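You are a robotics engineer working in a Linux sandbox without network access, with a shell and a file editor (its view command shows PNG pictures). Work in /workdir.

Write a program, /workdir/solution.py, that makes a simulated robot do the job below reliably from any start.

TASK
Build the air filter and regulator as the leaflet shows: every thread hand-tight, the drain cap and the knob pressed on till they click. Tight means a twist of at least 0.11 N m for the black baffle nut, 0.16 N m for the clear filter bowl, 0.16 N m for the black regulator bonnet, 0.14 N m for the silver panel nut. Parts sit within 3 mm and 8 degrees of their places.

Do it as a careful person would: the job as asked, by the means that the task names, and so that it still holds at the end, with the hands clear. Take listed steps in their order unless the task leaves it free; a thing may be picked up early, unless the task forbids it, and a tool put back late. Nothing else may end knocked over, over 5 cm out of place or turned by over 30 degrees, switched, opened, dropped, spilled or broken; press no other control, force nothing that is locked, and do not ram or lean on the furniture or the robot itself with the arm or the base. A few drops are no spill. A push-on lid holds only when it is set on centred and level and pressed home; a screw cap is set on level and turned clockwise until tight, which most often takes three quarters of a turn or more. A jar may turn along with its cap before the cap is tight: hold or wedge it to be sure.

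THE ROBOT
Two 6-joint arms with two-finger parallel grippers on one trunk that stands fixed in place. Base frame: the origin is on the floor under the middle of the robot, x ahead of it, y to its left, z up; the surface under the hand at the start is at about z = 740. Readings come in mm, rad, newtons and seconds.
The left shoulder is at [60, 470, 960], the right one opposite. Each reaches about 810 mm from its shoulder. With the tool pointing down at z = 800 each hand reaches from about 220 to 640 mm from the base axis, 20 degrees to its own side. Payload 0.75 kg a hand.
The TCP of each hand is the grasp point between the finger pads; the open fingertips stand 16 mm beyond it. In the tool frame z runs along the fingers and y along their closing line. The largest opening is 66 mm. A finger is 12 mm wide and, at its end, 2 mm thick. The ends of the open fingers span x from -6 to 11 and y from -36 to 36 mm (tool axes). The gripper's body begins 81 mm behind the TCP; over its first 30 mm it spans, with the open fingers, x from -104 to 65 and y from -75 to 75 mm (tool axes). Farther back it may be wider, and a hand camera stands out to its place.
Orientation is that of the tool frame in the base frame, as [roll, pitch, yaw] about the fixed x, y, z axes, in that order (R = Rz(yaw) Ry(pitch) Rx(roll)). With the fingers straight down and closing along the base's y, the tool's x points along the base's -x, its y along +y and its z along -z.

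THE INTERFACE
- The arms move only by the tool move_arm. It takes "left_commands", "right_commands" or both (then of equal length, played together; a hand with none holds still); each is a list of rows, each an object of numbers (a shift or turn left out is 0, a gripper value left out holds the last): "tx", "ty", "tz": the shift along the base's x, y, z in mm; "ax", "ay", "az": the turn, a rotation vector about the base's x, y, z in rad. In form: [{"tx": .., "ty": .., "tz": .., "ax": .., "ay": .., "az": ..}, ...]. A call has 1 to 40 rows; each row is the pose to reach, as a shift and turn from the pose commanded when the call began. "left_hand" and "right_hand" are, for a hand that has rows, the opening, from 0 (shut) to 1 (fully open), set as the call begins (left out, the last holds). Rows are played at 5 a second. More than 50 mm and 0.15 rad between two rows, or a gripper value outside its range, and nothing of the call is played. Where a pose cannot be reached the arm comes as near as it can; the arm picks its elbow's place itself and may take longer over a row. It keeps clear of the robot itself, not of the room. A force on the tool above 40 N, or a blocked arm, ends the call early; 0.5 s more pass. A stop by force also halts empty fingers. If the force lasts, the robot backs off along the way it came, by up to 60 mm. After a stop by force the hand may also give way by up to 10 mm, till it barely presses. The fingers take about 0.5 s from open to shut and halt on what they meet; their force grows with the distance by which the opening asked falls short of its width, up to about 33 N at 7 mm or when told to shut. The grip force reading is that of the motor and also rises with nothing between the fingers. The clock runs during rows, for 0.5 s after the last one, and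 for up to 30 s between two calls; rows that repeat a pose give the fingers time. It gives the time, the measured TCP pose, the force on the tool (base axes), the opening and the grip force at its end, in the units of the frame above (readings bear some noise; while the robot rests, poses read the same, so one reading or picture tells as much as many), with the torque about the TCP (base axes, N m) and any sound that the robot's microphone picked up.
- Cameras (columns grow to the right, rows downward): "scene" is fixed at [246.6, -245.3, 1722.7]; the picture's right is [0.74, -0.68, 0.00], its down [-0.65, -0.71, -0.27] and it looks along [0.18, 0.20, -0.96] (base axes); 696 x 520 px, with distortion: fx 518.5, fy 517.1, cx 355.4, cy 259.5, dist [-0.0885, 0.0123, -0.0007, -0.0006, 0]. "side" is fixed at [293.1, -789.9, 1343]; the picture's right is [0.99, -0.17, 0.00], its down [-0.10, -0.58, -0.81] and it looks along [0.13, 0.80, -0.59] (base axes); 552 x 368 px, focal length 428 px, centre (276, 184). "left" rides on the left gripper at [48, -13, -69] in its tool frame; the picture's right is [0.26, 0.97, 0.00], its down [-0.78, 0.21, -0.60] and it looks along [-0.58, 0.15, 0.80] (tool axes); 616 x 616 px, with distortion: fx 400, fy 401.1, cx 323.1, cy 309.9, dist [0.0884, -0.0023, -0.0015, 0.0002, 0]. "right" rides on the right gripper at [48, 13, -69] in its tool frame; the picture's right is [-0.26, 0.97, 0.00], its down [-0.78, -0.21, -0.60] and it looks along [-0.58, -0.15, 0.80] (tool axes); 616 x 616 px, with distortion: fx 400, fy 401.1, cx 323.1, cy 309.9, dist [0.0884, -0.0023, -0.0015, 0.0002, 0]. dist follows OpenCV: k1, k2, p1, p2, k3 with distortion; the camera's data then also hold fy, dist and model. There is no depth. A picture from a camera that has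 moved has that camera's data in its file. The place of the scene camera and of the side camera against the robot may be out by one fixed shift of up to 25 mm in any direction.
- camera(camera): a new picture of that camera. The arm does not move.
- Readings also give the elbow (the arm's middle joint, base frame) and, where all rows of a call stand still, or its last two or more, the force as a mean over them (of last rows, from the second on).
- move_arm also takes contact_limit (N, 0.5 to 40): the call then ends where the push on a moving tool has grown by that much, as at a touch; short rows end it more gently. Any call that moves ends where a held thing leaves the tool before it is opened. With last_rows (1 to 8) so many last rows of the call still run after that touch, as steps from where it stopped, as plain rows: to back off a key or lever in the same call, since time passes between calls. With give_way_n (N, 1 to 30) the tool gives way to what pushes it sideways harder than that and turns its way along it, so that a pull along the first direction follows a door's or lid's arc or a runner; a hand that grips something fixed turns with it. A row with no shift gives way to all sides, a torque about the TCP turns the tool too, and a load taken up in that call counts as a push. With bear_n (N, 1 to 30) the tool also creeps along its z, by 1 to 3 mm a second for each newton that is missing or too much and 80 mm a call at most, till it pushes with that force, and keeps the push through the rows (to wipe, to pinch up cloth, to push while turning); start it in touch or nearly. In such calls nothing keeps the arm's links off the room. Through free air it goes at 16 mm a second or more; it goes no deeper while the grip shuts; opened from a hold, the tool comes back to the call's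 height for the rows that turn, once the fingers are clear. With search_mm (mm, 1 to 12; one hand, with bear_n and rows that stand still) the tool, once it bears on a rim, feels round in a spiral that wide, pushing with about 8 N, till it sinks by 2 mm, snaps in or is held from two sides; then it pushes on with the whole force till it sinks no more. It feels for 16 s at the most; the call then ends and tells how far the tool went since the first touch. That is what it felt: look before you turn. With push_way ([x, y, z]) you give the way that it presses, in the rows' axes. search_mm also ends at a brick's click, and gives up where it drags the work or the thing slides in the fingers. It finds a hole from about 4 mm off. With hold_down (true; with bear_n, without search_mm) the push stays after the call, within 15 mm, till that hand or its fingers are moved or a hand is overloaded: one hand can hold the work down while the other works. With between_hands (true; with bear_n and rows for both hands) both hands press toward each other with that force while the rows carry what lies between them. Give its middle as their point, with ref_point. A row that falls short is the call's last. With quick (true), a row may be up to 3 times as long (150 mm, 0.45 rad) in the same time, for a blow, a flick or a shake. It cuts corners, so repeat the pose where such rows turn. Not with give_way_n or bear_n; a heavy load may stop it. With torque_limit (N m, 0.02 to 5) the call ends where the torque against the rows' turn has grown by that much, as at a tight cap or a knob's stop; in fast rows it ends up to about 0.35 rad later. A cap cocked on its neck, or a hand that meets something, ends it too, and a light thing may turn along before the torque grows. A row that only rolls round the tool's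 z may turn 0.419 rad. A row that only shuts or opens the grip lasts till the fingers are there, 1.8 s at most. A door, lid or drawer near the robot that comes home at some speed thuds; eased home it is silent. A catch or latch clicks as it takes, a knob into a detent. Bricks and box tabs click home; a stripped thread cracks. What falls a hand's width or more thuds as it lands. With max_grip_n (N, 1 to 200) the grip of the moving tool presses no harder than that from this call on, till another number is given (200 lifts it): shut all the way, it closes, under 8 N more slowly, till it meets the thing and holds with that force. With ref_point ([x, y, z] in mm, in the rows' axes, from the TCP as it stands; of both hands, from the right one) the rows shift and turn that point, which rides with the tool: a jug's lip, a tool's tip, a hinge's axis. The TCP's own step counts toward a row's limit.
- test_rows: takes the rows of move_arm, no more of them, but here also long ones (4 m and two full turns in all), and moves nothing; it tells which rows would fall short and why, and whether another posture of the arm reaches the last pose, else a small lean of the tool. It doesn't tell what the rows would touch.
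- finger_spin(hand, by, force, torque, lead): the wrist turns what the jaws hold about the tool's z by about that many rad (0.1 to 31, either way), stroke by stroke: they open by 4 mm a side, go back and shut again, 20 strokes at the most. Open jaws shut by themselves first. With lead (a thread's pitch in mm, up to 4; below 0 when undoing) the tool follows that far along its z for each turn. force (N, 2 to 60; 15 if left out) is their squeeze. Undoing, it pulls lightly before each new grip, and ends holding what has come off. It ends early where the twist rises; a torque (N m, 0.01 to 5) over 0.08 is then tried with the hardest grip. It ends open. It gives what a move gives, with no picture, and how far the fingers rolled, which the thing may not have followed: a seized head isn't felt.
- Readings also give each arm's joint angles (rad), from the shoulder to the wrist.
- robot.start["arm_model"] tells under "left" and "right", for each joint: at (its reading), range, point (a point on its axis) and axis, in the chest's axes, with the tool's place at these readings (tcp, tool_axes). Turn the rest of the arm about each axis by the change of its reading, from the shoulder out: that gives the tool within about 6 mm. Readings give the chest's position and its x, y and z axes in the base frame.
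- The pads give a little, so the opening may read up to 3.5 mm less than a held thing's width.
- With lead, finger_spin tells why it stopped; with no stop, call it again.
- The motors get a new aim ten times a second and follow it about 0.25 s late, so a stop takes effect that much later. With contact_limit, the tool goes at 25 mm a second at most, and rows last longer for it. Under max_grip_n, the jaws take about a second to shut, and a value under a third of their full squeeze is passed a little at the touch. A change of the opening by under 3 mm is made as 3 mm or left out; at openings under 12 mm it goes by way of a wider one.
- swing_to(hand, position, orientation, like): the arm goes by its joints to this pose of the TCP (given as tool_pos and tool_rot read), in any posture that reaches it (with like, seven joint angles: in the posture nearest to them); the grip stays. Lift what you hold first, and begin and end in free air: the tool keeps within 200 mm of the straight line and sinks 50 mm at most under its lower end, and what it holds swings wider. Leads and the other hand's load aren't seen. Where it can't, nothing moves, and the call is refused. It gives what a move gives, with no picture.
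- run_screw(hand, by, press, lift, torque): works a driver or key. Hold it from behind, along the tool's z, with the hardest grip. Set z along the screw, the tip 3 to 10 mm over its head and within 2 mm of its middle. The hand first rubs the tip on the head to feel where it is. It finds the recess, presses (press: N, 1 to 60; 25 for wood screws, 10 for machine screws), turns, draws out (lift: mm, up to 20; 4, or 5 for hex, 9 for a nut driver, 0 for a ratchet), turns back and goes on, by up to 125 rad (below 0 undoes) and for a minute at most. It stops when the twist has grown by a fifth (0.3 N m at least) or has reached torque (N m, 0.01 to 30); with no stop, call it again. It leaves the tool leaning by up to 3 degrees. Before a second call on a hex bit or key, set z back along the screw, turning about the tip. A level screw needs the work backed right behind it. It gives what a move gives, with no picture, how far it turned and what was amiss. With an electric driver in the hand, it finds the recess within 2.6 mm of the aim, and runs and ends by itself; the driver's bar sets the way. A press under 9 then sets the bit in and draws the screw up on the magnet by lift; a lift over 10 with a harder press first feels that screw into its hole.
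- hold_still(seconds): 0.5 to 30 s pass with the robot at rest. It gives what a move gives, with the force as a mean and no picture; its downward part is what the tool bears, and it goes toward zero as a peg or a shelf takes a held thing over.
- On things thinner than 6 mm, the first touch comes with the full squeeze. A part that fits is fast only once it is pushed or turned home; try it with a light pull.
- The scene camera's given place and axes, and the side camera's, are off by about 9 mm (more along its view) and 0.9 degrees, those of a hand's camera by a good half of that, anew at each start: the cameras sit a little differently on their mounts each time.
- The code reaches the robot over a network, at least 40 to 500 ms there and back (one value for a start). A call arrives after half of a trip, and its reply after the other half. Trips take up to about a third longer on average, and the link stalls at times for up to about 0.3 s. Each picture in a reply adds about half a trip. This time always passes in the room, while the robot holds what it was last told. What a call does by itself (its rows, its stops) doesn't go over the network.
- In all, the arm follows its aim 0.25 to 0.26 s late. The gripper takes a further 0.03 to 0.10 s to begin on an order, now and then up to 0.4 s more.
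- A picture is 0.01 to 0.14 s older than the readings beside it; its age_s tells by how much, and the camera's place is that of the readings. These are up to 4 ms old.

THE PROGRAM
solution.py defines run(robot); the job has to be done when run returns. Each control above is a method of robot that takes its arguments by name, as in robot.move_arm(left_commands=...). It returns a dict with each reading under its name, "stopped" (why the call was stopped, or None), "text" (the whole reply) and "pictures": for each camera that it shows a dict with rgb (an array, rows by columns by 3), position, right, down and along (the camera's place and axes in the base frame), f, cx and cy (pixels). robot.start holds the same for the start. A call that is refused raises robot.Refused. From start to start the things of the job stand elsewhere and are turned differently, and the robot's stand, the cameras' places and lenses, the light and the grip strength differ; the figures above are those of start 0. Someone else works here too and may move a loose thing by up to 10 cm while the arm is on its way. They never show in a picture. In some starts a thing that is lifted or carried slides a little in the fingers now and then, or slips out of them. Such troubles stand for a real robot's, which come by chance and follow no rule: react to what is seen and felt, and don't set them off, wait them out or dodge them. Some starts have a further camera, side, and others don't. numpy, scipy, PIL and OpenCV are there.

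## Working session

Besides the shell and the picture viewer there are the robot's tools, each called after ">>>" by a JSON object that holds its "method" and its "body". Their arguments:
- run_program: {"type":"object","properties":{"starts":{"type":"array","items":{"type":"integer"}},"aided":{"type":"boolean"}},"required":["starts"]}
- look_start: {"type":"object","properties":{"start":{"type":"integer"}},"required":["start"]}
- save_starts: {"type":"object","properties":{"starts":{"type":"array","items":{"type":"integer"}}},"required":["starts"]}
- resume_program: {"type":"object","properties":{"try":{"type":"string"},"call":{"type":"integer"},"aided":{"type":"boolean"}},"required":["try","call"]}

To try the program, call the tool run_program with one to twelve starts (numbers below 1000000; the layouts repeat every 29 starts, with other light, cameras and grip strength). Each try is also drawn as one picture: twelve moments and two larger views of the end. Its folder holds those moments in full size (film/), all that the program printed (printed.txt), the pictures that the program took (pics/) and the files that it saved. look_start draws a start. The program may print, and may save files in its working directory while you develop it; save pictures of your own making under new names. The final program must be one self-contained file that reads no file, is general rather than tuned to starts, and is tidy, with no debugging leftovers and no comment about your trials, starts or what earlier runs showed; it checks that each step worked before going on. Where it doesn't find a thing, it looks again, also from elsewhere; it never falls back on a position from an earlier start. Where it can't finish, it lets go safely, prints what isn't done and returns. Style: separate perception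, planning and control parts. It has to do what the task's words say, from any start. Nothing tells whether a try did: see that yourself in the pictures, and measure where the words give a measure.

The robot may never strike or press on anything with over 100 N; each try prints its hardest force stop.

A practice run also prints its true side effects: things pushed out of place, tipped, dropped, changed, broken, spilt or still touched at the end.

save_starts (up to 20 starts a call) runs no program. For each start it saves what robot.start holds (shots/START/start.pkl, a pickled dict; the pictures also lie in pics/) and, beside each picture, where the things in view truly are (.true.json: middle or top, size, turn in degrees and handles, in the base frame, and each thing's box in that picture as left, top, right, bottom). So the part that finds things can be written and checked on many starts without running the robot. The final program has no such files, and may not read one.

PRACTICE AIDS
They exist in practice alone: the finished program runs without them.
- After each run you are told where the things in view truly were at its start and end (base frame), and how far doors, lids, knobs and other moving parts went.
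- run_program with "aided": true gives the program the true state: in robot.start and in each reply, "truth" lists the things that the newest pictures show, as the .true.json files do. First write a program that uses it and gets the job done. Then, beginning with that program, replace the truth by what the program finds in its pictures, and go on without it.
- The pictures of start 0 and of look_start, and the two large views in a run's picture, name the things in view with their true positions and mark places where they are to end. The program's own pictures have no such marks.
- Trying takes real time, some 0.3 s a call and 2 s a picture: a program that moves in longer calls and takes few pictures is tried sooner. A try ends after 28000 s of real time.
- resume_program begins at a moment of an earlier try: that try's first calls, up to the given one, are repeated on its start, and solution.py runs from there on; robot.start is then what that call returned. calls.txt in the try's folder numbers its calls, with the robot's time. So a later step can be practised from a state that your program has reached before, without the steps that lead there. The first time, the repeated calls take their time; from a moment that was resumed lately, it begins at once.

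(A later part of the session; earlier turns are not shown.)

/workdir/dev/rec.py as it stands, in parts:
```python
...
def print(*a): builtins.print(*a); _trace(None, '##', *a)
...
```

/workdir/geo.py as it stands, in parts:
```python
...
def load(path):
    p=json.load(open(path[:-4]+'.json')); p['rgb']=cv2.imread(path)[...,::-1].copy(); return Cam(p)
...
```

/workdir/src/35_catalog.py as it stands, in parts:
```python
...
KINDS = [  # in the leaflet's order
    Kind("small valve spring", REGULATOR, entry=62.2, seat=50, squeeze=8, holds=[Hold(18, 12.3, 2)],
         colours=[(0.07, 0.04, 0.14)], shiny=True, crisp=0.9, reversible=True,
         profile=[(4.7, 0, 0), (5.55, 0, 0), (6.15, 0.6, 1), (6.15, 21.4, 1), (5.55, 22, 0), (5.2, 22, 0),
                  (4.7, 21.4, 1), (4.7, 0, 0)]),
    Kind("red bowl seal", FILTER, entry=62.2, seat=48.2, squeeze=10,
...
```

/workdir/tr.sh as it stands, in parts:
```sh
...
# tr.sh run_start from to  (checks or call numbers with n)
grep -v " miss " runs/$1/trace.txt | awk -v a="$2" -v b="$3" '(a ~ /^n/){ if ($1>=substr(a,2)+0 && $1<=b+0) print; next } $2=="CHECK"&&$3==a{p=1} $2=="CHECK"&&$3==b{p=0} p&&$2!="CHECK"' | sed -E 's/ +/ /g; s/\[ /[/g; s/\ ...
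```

```bash
cd /workdir && python3 - <<'E'
exec(open('lib.py').read())
import dataclasses
for a,b in zip([repr(dataclasses.astuple(k)) for k in KINDS],pickle.load(open('/tmp/kinds.pkl','rb'))):
    if a!=b: print(a);print(b)
E
sed -n '/^class Hold/,/^class Kind/p' src/35_catalog.py
```

```text
('red bowl seal', array([ 0., 48.,  0.]), 62.2, 48.2, 10, [(2.8, 3, 1, 23.5, 3.9, 10, (0, 4), 0.0, 3.5), (2.8, 3, 1, -23.5, 3.9, 10, (0, 4), 0.0, 3.5)], [(0.15, -0.45, -0.55)], [(22.1, 1.1, 1), (23.6, 0, 1), (25.1, 1.1, 1), (25.1, 4, 1), (23.6, 5.1, 1), (22.1, 4, 1), (22.1, 1.1, 0)], True, True, False, 1.0, 0.0, 12.8, 0.0, (5.1, 45.5, 0, 0.0, 3.4, 0, (0, 4), 0.0, 3.5), False)
('red bowl seal', array([ 0., 48.,  0.]), 62.2, 48.2, 10, [(2.8, 3, 1, 23.5, 3.9, 10, (0, 4), 0.0, 3.5), (2.8, 3, 1, -23.5, 3.9, 10, (0, 4), 0.0, 3.5)], [(0.15, -0.45, -0.55)], [(22.1, 1.1, 1), (23.6, 0, 1), (25.1, 1.1, 1), (25.1, 4, 1), (23.6, 5.1, 1), (22.1, 4, 1), (22.1, 1.1, 0)], True, True, False, 1.0, 0.0, 12.8, 0.0, (5.1, 45.5, 0, 0, 3.4, 0, (0, 4), 0.0, 3.5), False)
('blue adjusting knob', array([  0., -48.,   0.]), 137.2, 110.5, 15, [(17, 42.4, 4, 0.0, 1.0, 14.0, (0, 4), 0.0, 3.5)], [(-0.96, -0.44, 0.2)], [(0, 0, 0), (21.1, 0, 1), (21.1, 28, 1), (19, 31, 1), (0, 31, 0)], False, False, False, 1.0, 0.0, 1.5, 0.0, (31, 0, 0, 0.0, 4.7, 3, (0, 4), 0.0, 3.5), True)
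('blue adjusting knob', array([  0., -48.,   0.]), 137.2, 110.5, 15, [(17, 42.4, 4, 0.0, 1.0, 14.0, (0, 4), 0.0, 3.5)], [(-0.96, -0.44, 0.2)], [(0, 0, 0), (21.1, 0, 1), (21.1, 28, 1), (19, 31, 1), (0, 31, 0)], False, False, False, 1.0, 0.0, 1.5, 0.0, (31, 0, 0, 0, 4.7, 3, (0, 4), 0.0, 3.5), True)
('orange drain cap', array([ 0., 48.,  0.]), 149.3, 139.2, 15, [(8, 17.4, 2, 0.0, 1.0, 14.0, (0, 4), 0.0, 3.5)], [(0.37, -0.48, -0.94)], [(0, 0, 0), (8.6, 0, 1), (8.6, 14, 1), (7.6, 15, 1), (0, 15, 0)], False, False, False, 1.0, 0.0, 1.5, 0.0, (15, 0, 0, 0.0, 4.7, 3, (0, 4), 0.0, 3.5), True)
('orange drain cap', array([ 0., 48.,  0.]), 149.3, 139.2, 15, [(8, 17.4, 2, 0.0, 1.0, 14.0, (0, 4), 0.0, 3.5)], [(0.37, -0.48, -0.94)], [(0, 0, 0), (8.6, 0, 1), (8.6, 14, 1), (7.6, 15, 1), (0, 15, 0)], False, False, False, 1.0, 0.0, 1.5, 0.0, (15, 0, 0, 0, 4.7, 3, (0, 4), 0.0, 3.5), True)
class Hold:
    """Where the fingers meet a part."""
    height: float
    width: float
    depth: float         # behind the fingertips
    aside: float = 0.0   # from the part's axis, for a ring that is taken by its wall
    across: float = 1.0  # from the middle of the fingertips' edge, toward its lower corner
    room: float = 14.0   # by which they are opened wider beforehand
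    tilts: tuple = (0, 4)  # of the tool, at which the fingers clear the rest of the part
    dislike: float = 0.0
    berth: float = 3.5   # the least room round the gripper's body


@dataclass(eq=False)
class Kind:
```

>>> {"method": "run_program", "body": {"starts": [73,75,76,79,84,60,67,74,85], "aided": true}}

```text
start 73: the program ran to its end; ended at 2312 s after 1220 calls; force stops 0; side effects: none; picture: runs/042_start73/film.png
truly, at the start (base frame, mm): red bowl seal middle [345.0, 120.0, 761.0], turned -90.0 degrees; white swirl vane middle [345.0, 200.0, 758.0], turned -90.0 degrees; bronze filter element middle [345.0, 275.0, 768.0], turned -90.0 degrees; black bowl guard middle [465.0, 275.0, 782.0], turned -90.0 degrees; small valve spring middle [392.0, -174.0, 763.0], turned -49.0 degrees; brass poppet middle [274.0, -197.0, 748.0], turned -81.0 degrees; white valve seat middle [345.0, -300.0, 763.0], turned -90.0 degrees; black diaphragm middle [440.0, -150.0, 759.0], turned -90.0 degrees; green main spring middle [400.0, -294.0, 768.0], turned 93.0 degrees; steel spring button middle [381.0, -249.0, 759.0], turned -144.0 degrees; black baffle nut middle [553.0, 322.0, 756.0], turned 114.0 degrees; clear filter bowl middle [540.0, 190.0, 800.0], turned -90.0 degrees; orange drain cap middle [430.0, 195.0, 759.0], turned -90.0 degrees; black regulator bonnet middle [499.0, -293.0, 778.0], turned 5.0 degrees; silver panel nut middle [525.0, -169.0, 757.0], turned 22.0 degrees; blue adjusting knob middle [615.0, -242.0, 761.0], turned 72.0 degrees
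truly, at the end (base frame, mm): red bowl seal middle [490.0, 34.0, 804.0], turned -104.0 degrees; white swirl vane middle [490.0, 33.0, 822.0], turned -127.0 degrees; bronze filter element middle [490.0, 32.0, 844.0], turned -55.0 degrees; black bowl guard middle [490.0, 34.0, 832.0], turned -89.0 degrees; white valve seat middle [489.0, -64.0, 827.0], turned -40.0 degrees; black diaphragm middle [489.0, -64.0, 846.0], turned -39.0 degrees; green main spring middle [490.0, -64.0, 859.0], turned 92.0 degrees; steel spring button middle [490.0, -64.0, 876.0], turned -114.0 degrees; clear filter bowl middle [490.0, 33.0, 855.0], turned -110.0 degrees; orange drain cap middle [490.0, 33.0, 901.0], turned -70.0 degrees; black regulator bonnet middle [490.0, -63.0, 847.0], turned 140.0 degrees; silver panel nut middle [490.0, -63.0, 856.0], turned 24.0 degrees; blue adjusting knob middle [490.0, -63.0, 880.0], turned 102.0 degrees
drop plan {'white swirl vane': 1, 'clear filter bowl': 2, 'black diaphragm': 0}
!! 238 move_arm heard: thud
Setback, white swirl vane: injected drop
Setback, black diaphragm: injected drop
Setback, clear filter bowl: injected drop
!! 1159 move_arm heard: snap
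!! 1215 move_arm heard: snap
All parts are home.
calls 1220 real 4733 cpu 324 MB 388

start 75: the program ran to its end; ended at 2643 s after 1270 calls; force stops 0; side effects: none; picture: runs/042_start75/film.png
truly, at the start (base frame, mm): red bowl seal middle [395.0, 120.0, 761.0], turned -90.0 degrees; white swirl vane middle [395.0, 200.0, 758.0], turned -90.0 degrees; bronze filter element middle [395.0, 275.0, 768.0], turned -90.0 degrees; black bowl guard middle [515.0, 275.0, 782.0], turned -90.0 degrees; small valve spring middle [351.0, -84.0, 763.0], turned -146.0 degrees; brass poppet middle [426.0, -140.0, 767.0], turned -174.0 degrees; white valve seat middle [395.0, -300.0, 763.0], turned -90.0 degrees; black diaphragm middle [490.0, -150.0, 759.0], turned -90.0 degrees; green main spring middle [446.0, -250.0, 768.0], turned -36.0 degrees; steel spring button middle [333.0, -250.0, 747.0], turned 146.0 degrees; black baffle nut middle [329.0, 12.0, 753.0], turned 64.0 degrees; clear filter bowl middle [590.0, 190.0, 800.0], turned -90.0 degrees; orange drain cap middle [480.0, 195.0, 759.0], turned -90.0 degrees; black regulator bonnet middle [636.0, -332.0, 778.0], turned -159.0 degrees; silver panel nut middle [605.0, -227.0, 757.0], turned -26.0 degrees; blue adjusting knob middle [610.0, -156.0, 767.0], turned -177.0 degrees
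truly, at the end (base frame, mm): red bowl seal middle [540.0, 33.0, 804.0], turned -96.0 degrees; white swirl vane middle [541.0, 33.0, 822.0], turned -130.0 degrees; bronze filter element middle [541.0, 33.0, 844.0], turned -163.0 degrees; black bowl guard middle [540.0, 33.0, 832.0], turned -129.0 degrees; white valve seat middle [541.0, -63.0, 827.0], turned -32.0 degrees; black diaphragm middle [541.0, -63.0, 846.0], turned -92.0 degrees; green main spring middle [540.0, -63.0, 859.0], turned -68.0 degrees; steel spring button middle [541.0, -63.0, 876.0], turned -175.0 degrees; black baffle nut middle [541.0, 33.0, 867.0], turned -169.0 degrees; clear filter bowl middle [541.0, 33.0, 855.0], turned -140.0 degrees; orange drain cap middle [541.0, 33.0, 901.0], turned -130.0 degrees; black regulator bonnet middle [541.0, -63.0, 847.0], turned -157.0 degrees; silver panel nut middle [541.0, -63.0, 856.0], turned -7.0 degrees; blue adjusting knob middle [541.0, -63.0, 880.0], turned -177.0 degrees
drop plan {'bronze filter element': 2, 'white valve seat': 0, 'clear filter bowl': 0}
Setback, white valve seat: injected drop
Setback, bronze filter element: injected drop
Setback, clear filter bowl: injected drop
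!! 1190 move_arm heard: snap
!! 1265 move_arm heard: snap
All parts are home.
calls 1270 real 5793 cpu 234 MB 392

start 76: the program ran to its end; ended at 2523 s after 1282 calls; force stops 0; side effects: none; picture: runs/042_start76/film.png
truly, at the start (base frame, mm): red bowl seal middle [345.0, 70.0, 761.0], turned -90.0 degrees; white swirl vane middle [345.0, 150.0, 758.0], turned -90.0 degrees; bronze filter element middle [345.0, 225.0, 768.0], turned -90.0 degrees; black bowl guard middle [465.0, 225.0, 782.0], turned -90.0 degrees; small valve spring middle [312.0, -122.0, 763.0], turned 131.0 degrees; brass poppet middle [355.0, -212.0, 767.0], turned -176.0 degrees; white valve seat middle [345.0, -350.0, 763.0], turned -90.0 degrees; black diaphragm middle [477.0, 87.0, 759.0], turned -101.0 degrees; green main spring middle [382.0, -307.0, 768.0], turned -155.0 degrees; steel spring button middle [475.0, -341.0, 759.0], turned -96.0 degrees; black baffle nut middle [279.0, 128.0, 754.0], turned -109.0 degrees; clear filter bowl middle [540.0, 140.0, 800.0], turned -90.0 degrees; orange drain cap middle [430.0, 145.0, 759.0], turned -90.0 degrees; black regulator bonnet middle [573.0, -337.0, 778.0], turned 124.0 degrees; silver panel nut middle [556.0, -224.0, 757.0], turned 106.0 degrees; blue adjusting knob middle [585.0, -119.0, 767.0], turned 60.0 degrees
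truly, at the end (base frame, mm): red bowl seal middle [491.0, -16.0, 804.0], turned 47.0 degrees; white swirl vane middle [491.0, -16.0, 822.0], turned -122.0 degrees; bronze filter element middle [492.0, -16.0, 844.0], turned 24.0 degrees; black bowl guard middle [491.0, -16.0, 832.0], turned -144.0 degrees; brass poppet middle [492.0, -111.0, 832.0], turned 117.0 degrees; white valve seat middle [492.0, -111.0, 827.0], turned -72.0 degrees; black diaphragm middle [491.0, -112.0, 846.0], turned 178.0 degrees; green main spring middle [491.0, -112.0, 859.0], turned -143.0 degrees; steel spring button middle [491.0, -111.0, 876.0], turned -76.0 degrees; black baffle nut middle [491.0, -16.0, 867.0], turned -4.0 degrees; clear filter bowl middle [491.0, -16.0, 855.0], turned -124.0 degrees; orange drain cap middle [491.0, -16.0, 901.0], turned -59.0 degrees; black regulator bonnet middle [491.0, -112.0, 847.0], turned -153.0 degrees; silver panel nut middle [491.0, -112.0, 856.0], turned 115.0 degrees; blue adjusting knob middle [491.0, -112.0, 880.0], turned 10.0 degrees; filter regulator body middle [491.0, -64.0, 811.0], turned -90.0 degrees
drop plan {'red bowl seal': 1, 'orange drain cap': 0, 'bronze filter element': 1}
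Setback, red bowl seal: injected drop
!! 117 move_arm stopped in row 5 (left hand): the held thing left the tool [reset]
Setback, red bowl seal: stopped in row 5 (left hand): the held thing left the tool; the commanded pose is now the measured one
!! 312 move_arm stopped in row 5 (left hand): the held thing left the tool [reset]
Setback, bronze filter element: stopped in row 5 (left hand): the held thing left the tool; the commanded pose is now the measured one
!! 1196 move_arm heard: snap
Setback, orange drain cap: injected drop
!! 1276 move_arm heard: snap
All parts are home.
calls 1282 real 5326 cpu 282 MB 388

start 79: the program ran to its end; ended at 2414 s after 1279 calls; force stops 0; side effects: none; picture: runs/042_start79/film.png
truly, at the start (base frame, mm): red bowl seal middle [395.0, 120.0, 761.0], turned -90.0 degrees; white swirl vane middle [395.0, 200.0, 758.0], turned -90.0 degrees; bronze filter element middle [395.0, 275.0, 768.0], turned -90.0 degrees; black bowl guard middle [515.0, 275.0, 782.0], turned -90.0 degrees; small valve spring middle [468.0, -171.0, 763.0], turned 145.0 degrees; brass poppet middle [426.0, -211.0, 767.0], turned 115.0 degrees; white valve seat middle [395.0, -300.0, 763.0], turned -90.0 degrees; black diaphragm middle [349.0, -18.0, 759.0], turned -89.0 degrees; green main spring middle [431.0, -379.0, 751.0], turned 0.0 degrees; steel spring button middle [474.0, -279.0, 759.0], turned 105.0 degrees; black baffle nut middle [519.0, 138.0, 759.0], turned 5.0 degrees; clear filter bowl middle [590.0, 190.0, 800.0], turned -90.0 degrees; orange drain cap middle [480.0, 195.0, 759.0], turned -90.0 degrees; black regulator bonnet middle [554.0, -311.0, 778.0], turned -93.0 degrees; silver panel nut middle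 [568.0, -179.0, 757.0], turned 138.0 degrees; blue adjusting knob middle [681.0, -198.0, 755.0], turned -109.0 degrees
truly, at the end (base frame, mm): red bowl seal middle [540.0, 33.0, 805.0], turned -31.0 degrees; white swirl vane middle [541.0, 33.0, 822.0], turned -130.0 degrees; bronze filter element middle [541.0, 33.0, 844.0], turned -50.0 degrees; black bowl guard middle [540.0, 34.0, 832.0], turned -78.0 degrees; small valve spring middle [540.0, -63.0, 815.0], turned 148.0 degrees; brass poppet middle [540.0, -63.0, 832.0], turned 154.0 degrees; white valve seat middle [541.0, -63.0, 827.0], turned -28.0 degrees; black diaphragm middle [540.0, -64.0, 846.0], turned -96.0 degrees; green main spring middle [540.0, -63.0, 859.0], turned 156.0 degrees; steel spring button middle [540.0, -63.0, 876.0], turned 154.0 degrees; black baffle nut middle [541.0, 33.0, 867.0], turned -30.0 degrees; clear filter bowl middle [541.0, 33.0, 855.0], turned -100.0 degrees; orange drain cap middle [541.0, 33.0, 901.0], turned -130.0 degrees; black regulator bonnet middle [541.0, -63.0, 847.0], turned -103.0 degrees; silver panel nut middle [541.0, -63.0, 856.0], turned 147.0 degrees; blue adjusting knob middle [541.0, -63.0, 880.0], turned -88.0 degrees
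drop plan {'red bowl seal': 1, 'black regulator bonnet': 1, 'blue adjusting knob': 1}
!! 127 move_arm heard: thud
Setback, red bowl seal: injected drop
!! 694 move_arm heard: thud
Setback, black regulator bonnet: injected drop
Setback, blue adjusting knob: injected drop
!! 1216 move_arm heard: snap
!! 1274 move_arm heard: snap
All parts are home.
calls 1279 real 5071 cpu 350 MB 433

start 84: the program ran to its end; ended at 2283 s after 1250 calls; force stops 0; side effects: none; picture: runs/042_start84/film.png
truly, at the start (base frame, mm): red bowl seal middle [345.0, 70.0, 761.0], turned -90.0 degrees; white swirl vane middle [345.0, 150.0, 758.0], turned -90.0 degrees; bronze filter element middle [345.0, 225.0, 768.0], turned -90.0 degrees; black bowl guard middle [465.0, 225.0, 782.0], turned -90.0 degrees; small valve spring middle [305.0, -233.0, 763.0], turned 19.0 degrees; brass poppet middle [341.0, -183.0, 767.0], turned 164.0 degrees; white valve seat middle [345.0, -350.0, 763.0], turned -90.0 degrees; black diaphragm middle [435.0, -247.0, 759.0], turned 74.0 degrees; green main spring middle [322.0, -49.0, 768.0], turned -15.0 degrees; steel spring button middle [303.0, -310.0, 759.0], turned -55.0 degrees; black baffle nut middle [309.0, -102.0, 759.0], turned 101.0 degrees; clear filter bowl middle [540.0, 140.0, 800.0], turned -90.0 degrees; orange drain cap middle [430.0, 145.0, 759.0], turned -90.0 degrees; black regulator bonnet middle [557.0, -394.0, 778.0], turned -35.0 degrees; silver panel nut middle [604.0, -88.0, 754.0], turned 49.0 degrees; blue adjusting knob middle [631.0, -203.0, 755.0], turned -179.0 degrees
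truly, at the end (base frame, mm): red bowl seal middle [491.0, -17.0, 804.0], turned -108.0 degrees; white swirl vane middle [491.0, -16.0, 822.0], turned -130.0 degrees; bronze filter element middle [491.0, -15.0, 844.0], turned -151.0 degrees; black bowl guard middle [491.0, -16.0, 832.0], turned -140.0 degrees; small valve spring middle [491.0, -112.0, 815.0], turned 18.0 degrees; brass poppet middle [491.0, -112.0, 832.0], turned -106.0 degrees; white valve seat middle [491.0, -112.0, 827.0], turned -61.0 degrees; black diaphragm middle [490.0, -112.0, 846.0], turned 54.0 degrees; green main spring middle [490.0, -112.0, 859.0], turned -34.0 degrees; steel spring button middle [490.0, -111.0, 876.0], turned -65.0 degrees; black baffle nut middle [491.0, -16.0, 867.0], turned 45.0 degrees; clear filter bowl middle [491.0, -16.0, 855.0], turned -135.0 degrees; orange drain cap middle [491.0, -16.0, 901.0], turned -130.0 degrees; black regulator bonnet middle [491.0, -112.0, 847.0], turned -82.0 degrees; silver panel nut middle [491.0, -112.0, 856.0], turned 74.0 degrees; blue adjusting knob middle [491.0, -112.0, 880.0], turned -150.0 degrees
drop plan {'brass poppet': 0, 'white valve seat': 0, 'clear filter bowl': 1}
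Setback, brass poppet: injected drop
Setback, white valve seat: injected drop
Setback, clear filter bowl: injected drop
!! 1192 move_arm heard: snap
!! 1244 move_arm heard: snap
All parts are home.
calls 1250 real 4700 cpu 251 MB 387

start 60: the program ran to its end; ended at 2705 s after 1281 calls; force stops 0; side effects: none; picture: runs/042_start60/film.png
truly, at the start (base frame, mm): red bowl seal middle [345.0, 170.0, 761.0], turned -90.0 degrees; white swirl vane middle [345.0, 250.0, 758.0], turned -90.0 degrees; bronze filter element middle [345.0, 325.0, 768.0], turned -90.0 degrees; black bowl guard middle [465.0, 325.0, 782.0], turned -90.0 degrees; small valve spring middle [284.0, -164.0, 746.0], turned 89.0 degrees; brass poppet middle [324.0, -42.0, 767.0], turned 110.0 degrees; white valve seat middle [345.0, -250.0, 763.0], turned -90.0 degrees; black diaphragm middle [303.0, 69.0, 759.0], turned 176.0 degrees; green main spring middle [316.0, 14.0, 768.0], turned -68.0 degrees; steel spring button middle [410.0, -227.0, 759.0], turned 86.0 degrees; black baffle nut middle [319.0, 376.0, 755.0], turned 75.0 degrees; clear filter bowl middle [540.0, 240.0, 800.0], turned -90.0 degrees; orange drain cap middle [430.0, 245.0, 759.0], turned -90.0 degrees; black regulator bonnet middle [510.0, -253.0, 778.0], turned -146.0 degrees; silver panel nut middle [633.0, -104.0, 745.0], turned 137.0 degrees; blue adjusting knob middle [550.0, -135.0, 767.0], turned -141.0 degrees
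truly, at the end (base frame, mm): red bowl seal middle [490.0, 83.0, 804.0], turned -90.0 degrees; white swirl vane middle [491.0, 84.0, 822.0], turned -90.0 degrees; bronze filter element middle [490.0, 83.0, 844.0], turned -61.0 degrees; black bowl guard middle [490.0, 83.0, 832.0], turned -110.0 degrees; small valve spring middle [490.0, -12.0, 815.0], turned -156.0 degrees; brass poppet middle [490.0, -13.0, 832.0], turned 105.0 degrees; white valve seat middle [490.0, -14.0, 827.0], turned -30.0 degrees; black diaphragm middle [490.0, -13.0, 846.0], turned 135.0 degrees; green main spring middle [490.0, -12.0, 859.0], turned -78.0 degrees; steel spring button middle [490.0, -12.0, 876.0], turned 145.0 degrees; black baffle nut middle [491.0, 83.0, 867.0], turned -69.0 degrees; clear filter bowl middle [491.0, 83.0, 855.0], turned -100.0 degrees; orange drain cap middle [491.0, 83.0, 901.0], turned -115.0 degrees; black regulator bonnet middle [491.0, -13.0, 847.0], turned -135.0 degrees; silver panel nut middle [491.0, -13.0, 856.0], turned 157.0 degrees; blue adjusting knob middle [491.0, -13.0, 880.0], turned -130.0 degrees
drop plan {'brass poppet': 2, 'orange drain cap': 1, 'red bowl seal': 1}
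Setback, small valve spring: it is not where it was
Setback, red bowl seal: injected drop
Setback, brass poppet: injected drop
!! 1228 move_arm heard: snap
Setback, orange drain cap: injected drop
!! 1276 move_arm heard: snap
All parts are home.
calls 1281 real 5432 cpu 357 MB 393

start 67: the program ran to its end; ended at 2730 s after 1284 calls; force stops 0; side effects: none; picture: runs/042_start67/film.png
truly, at the start (base frame, mm): red bowl seal middle [345.0, 120.0, 761.0], turned -90.0 degrees; white swirl vane middle [345.0, 200.0, 758.0], turned -90.0 degrees; bronze filter element middle [345.0, 275.0, 768.0], turned -90.0 degrees; black bowl guard middle [465.0, 275.0, 782.0], turned -90.0 degrees; small valve spring middle [305.0, -94.0, 763.0], turned -170.0 degrees; brass poppet middle [297.0, -213.0, 767.0], turned -90.0 degrees; white valve seat middle [345.0, -300.0, 763.0], turned -90.0 degrees; black diaphragm middle [410.0, -308.0, 759.0], turned -150.0 degrees; green main spring middle [570.0, 14.0, 768.0], turned 16.0 degrees; steel spring button middle [636.0, -325.0, 747.0], turned 115.0 degrees; black baffle nut middle [590.0, 66.0, 759.0], turned -169.0 degrees; clear filter bowl middle [540.0, 190.0, 800.0], turned -90.0 degrees; orange drain cap middle [430.0, 195.0, 759.0], turned -90.0 degrees; black regulator bonnet middle [490.0, -308.0, 778.0], turned -103.0 degrees; silver panel nut middle [562.0, -227.0, 757.0], turned 120.0 degrees; blue adjusting knob middle [480.0, -217.0, 767.0], turned -96.0 degrees
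truly, at the end (base frame, mm): red bowl seal middle [490.0, 33.0, 804.0], turned -103.0 degrees; white swirl vane middle [490.0, 33.0, 822.0], turned -57.0 degrees; bronze filter element middle [490.0, 33.0, 844.0], turned -59.0 degrees; black bowl guard middle [490.0, 33.0, 832.0], turned -80.0 degrees; small valve spring middle [490.0, -63.0, 815.0], turned 171.0 degrees; brass poppet middle [490.0, -63.0, 832.0], turned -90.0 degrees; white valve seat middle [490.0, -62.0, 827.0], turned -40.0 degrees; black diaphragm middle [491.0, -63.0, 846.0], turned -110.0 degrees; green main spring middle [491.0, -63.0, 859.0], turned -103.0 degrees; steel spring button middle [491.0, -63.0, 876.0], turned -16.0 degrees; black baffle nut middle [490.0, 33.0, 867.0], turned -176.0 degrees; clear filter bowl middle [490.0, 33.0, 855.0], turned -19.0 degrees; orange drain cap middle [490.0, 33.0, 901.0], turned 135.0 degrees; black regulator bonnet middle [490.0, -63.0, 847.0], turned -172.0 degrees; silver panel nut middle [490.0, -63.0, 856.0], turned 126.0 degrees; blue adjusting knob middle [490.0, -63.0, 880.0], turned -35.0 degrees
drop plan {'clear filter bowl': 1, 'blue adjusting knob': 0, 'bronze filter element': 2}
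Setback, bronze filter element: injected drop
Setback, steel spring button: the fingers did not get hold of it
Setback, steel spring button: the fingers did not get hold of it
!! 819 move_arm heard: thud
Setback, clear filter bowl: injected drop
Setback, blue adjusting knob: injected drop
!! 1219 move_arm heard: snap
!! 1279 move_arm heard: snap
All parts are home.
calls 1284 real 5347 cpu 332 MB 426

start 74: the program ran to its end; ended at 2627 s after 1426 calls; force stops 0; side effects: none; picture: runs/042_start74/film.png
truly, at the start (base frame, mm): red bowl seal middle [395.0, 20.0, 761.0], turned -90.0 degrees; white swirl vane middle [395.0, 100.0, 758.0], turned -90.0 degrees; bronze filter element middle [395.0, 175.0, 768.0], turned -90.0 degrees; black bowl guard middle [515.0, 175.0, 782.0], turned -90.0 degrees; small valve spring middle [385.0, -294.0, 763.0], turned 93.0 degrees; brass poppet middle [347.0, -184.0, 767.0], turned 172.0 degrees; white valve seat middle [395.0, -400.0, 763.0], turned -90.0 degrees; black diaphragm middle [633.0, -45.0, 759.0], turned 87.0 degrees; green main spring middle [315.0, -65.0, 751.0], turned -81.0 degrees; steel spring button middle [382.0, -145.0, 759.0], turned -146.0 degrees; black baffle nut middle [338.0, 75.0, 756.0], turned -19.0 degrees; clear filter bowl middle [590.0, 90.0, 800.0], turned -90.0 degrees; orange drain cap middle [480.0, 95.0, 759.0], turned -90.0 degrees; black regulator bonnet middle [688.0, -497.0, 766.0], turned -35.0 degrees; silver panel nut middle [675.0, -178.0, 745.0], turned 78.0 degrees; blue adjusting knob middle [672.0, -355.0, 755.0], turned -44.0 degrees
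truly, at the end (base frame, mm): red bowl seal middle [540.0, -67.0, 804.0], turned -88.0 degrees; white swirl vane middle [541.0, -67.0, 822.0], turned -104.0 degrees; bronze filter element middle [540.0, -66.0, 844.0], turned -128.0 degrees; black bowl guard middle [540.0, -66.0, 832.0], turned -38.0 degrees; small valve spring middle [541.0, -162.0, 815.0], turned 101.0 degrees; brass poppet middle [540.0, -163.0, 832.0], turned -47.0 degrees; white valve seat middle [541.0, -162.0, 827.0], turned -36.0 degrees; black diaphragm middle [541.0, -163.0, 846.0], turned 26.0 degrees; green main spring middle [541.0, -162.0, 859.0], turned -74.0 degrees; steel spring button middle [540.0, -162.0, 876.0], turned -156.0 degrees; black baffle nut middle [541.0, -66.0, 867.0], turned 173.0 degrees; clear filter bowl middle [541.0, -66.0, 855.0], turned -29.0 degrees; orange drain cap middle [541.0, -66.0, 901.0], turned -105.0 degrees; black regulator bonnet middle [540.0, -162.0, 847.0], turned -30.0 degrees; silver panel nut middle [540.0, -162.0, 856.0], turned -37.0 degrees; blue adjusting knob middle [540.0, -162.0, 880.0], turned -15.0 degrees
drop plan {'brass poppet': 1, 'white valve seat': 1, 'clear filter bowl': 1}
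!! 63 move_arm stopped in row 7 (right hand): the held thing left the tool [reset]
Setback, black diaphragm: stopped in row 7 (right hand): the held thing left the tool; the commanded pose is now the measured one
Setback, black diaphragm: the fingers did not get hold of it
!! 230 move_arm heard: thud
Setback, brass poppet: injected drop
Setback, white valve seat: injected drop
!! 970 move_arm heard: thud
Setback, clear filter bowl: injected drop
!! 1358 move_arm heard: snap
!! 1421 move_arm heard: snap
All parts are home.
calls 1426 real 5365 cpu 338 MB 483

start 85: the program ran to its end; ended at 1965 s after 728 calls; force stops 0; side effects: none; picture: runs/042_start85/film.png
truly, at the start (base frame, mm): red bowl seal middle [395.0, 120.0, 761.0], turned -90.0 degrees; white swirl vane middle [395.0, 200.0, 758.0], turned -90.0 degrees; bronze filter element middle [395.0, 275.0, 768.0], turned -90.0 degrees; black bowl guard middle [515.0, 275.0, 782.0], turned -90.0 degrees; small valve spring middle [376.0, -246.0, 763.0], turned 161.0 degrees; brass poppet middle [434.0, -160.0, 767.0], turned 26.0 degrees; white valve seat middle [395.0, -300.0, 763.0], turned -90.0 degrees; black diaphragm middle [490.0, -150.0, 759.0], turned -90.0 degrees; green main spring middle [438.0, -374.0, 751.0], turned -179.0 degrees; steel spring button middle [617.0, -327.0, 759.0], turned 17.0 degrees; black baffle nut middle [367.0, -16.0, 759.0], turned -58.0 degrees; clear filter bowl middle [590.0, 190.0, 800.0], turned -90.0 degrees; orange drain cap middle [480.0, 195.0, 759.0], turned -90.0 degrees; black regulator bonnet middle [467.0, -392.0, 766.0], turned 13.0 degrees; silver panel nut middle [664.0, -178.0, 752.0], turned 155.0 degrees; blue adjusting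 knob middle [560.0, -154.0, 767.0], turned -114.0 degrees
truly, at the end (base frame, mm): red bowl seal middle [540.0, 32.0, 804.0], turned -161.0 degrees; white swirl vane middle [539.0, 33.0, 822.0], turned -48.0 degrees; bronze filter element middle [395.0, 275.0, 768.0], turned -90.0 degrees; black bowl guard middle [515.0, 275.0, 782.0], turned -90.0 degrees; small valve spring middle [540.0, -64.0, 815.0], turned -160.0 degrees; brass poppet middle [558.0, -28.0, 804.0], turned -13.0 degrees; white valve seat middle [431.0, -256.0, 763.0], turned -81.0 degrees; black diaphragm middle [490.0, -150.0, 759.0], turned -90.0 degrees; green main spring middle [438.0, -374.0, 751.0], turned -179.0 degrees; steel spring button middle [617.0, -327.0, 759.0], turned 17.0 degrees; black baffle nut middle [367.0, -16.0, 759.0], turned -58.0 degrees; clear filter bowl middle [590.0, 190.0, 800.0], turned -90.0 degrees; orange drain cap middle [480.0, 195.0, 759.0], turned -90.0 degrees; black regulator bonnet middle [467.0, -392.0, 766.0], turned 13.0 degrees; silver panel nut middle [664.0, -178.0, 751.0], turned 155.0 degrees; blue adjusting knob middle [560.0, -154.0, 767.0], turned -114.0 degrees
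drop plan {'green main spring': 1, 'brass poppet': 1, 'white valve seat': 1}
Setback, red bowl seal: it did not go home
Setback, brass poppet: injected drop
Setback, brass poppet: there is no way to take it
!! 400 move_arm heard: thud
Setback, white valve seat: injected drop
Setback, white valve seat: an earlier part has shifted
Setback, white valve seat: it is not where it was
Setback, white valve seat: there is no way to take it
Setback, white valve seat: it is not where it was
Setback, white valve seat: it is not where it was
Setback, white valve seat: there is no way to take it
Setback, white valve seat: there is no way to take it
Stopped: gave up on: white valve seat
Not done: brass poppet, white valve seat, bronze filter element, black diaphragm, black baffle nut, green main spring, steel spring button, black regulator bonnet, clear filter bowl, silver panel nut, black bowl guard, blue adjusting knob, orange drain cap
calls 728 real 2524 cpu 672 MB 381
```

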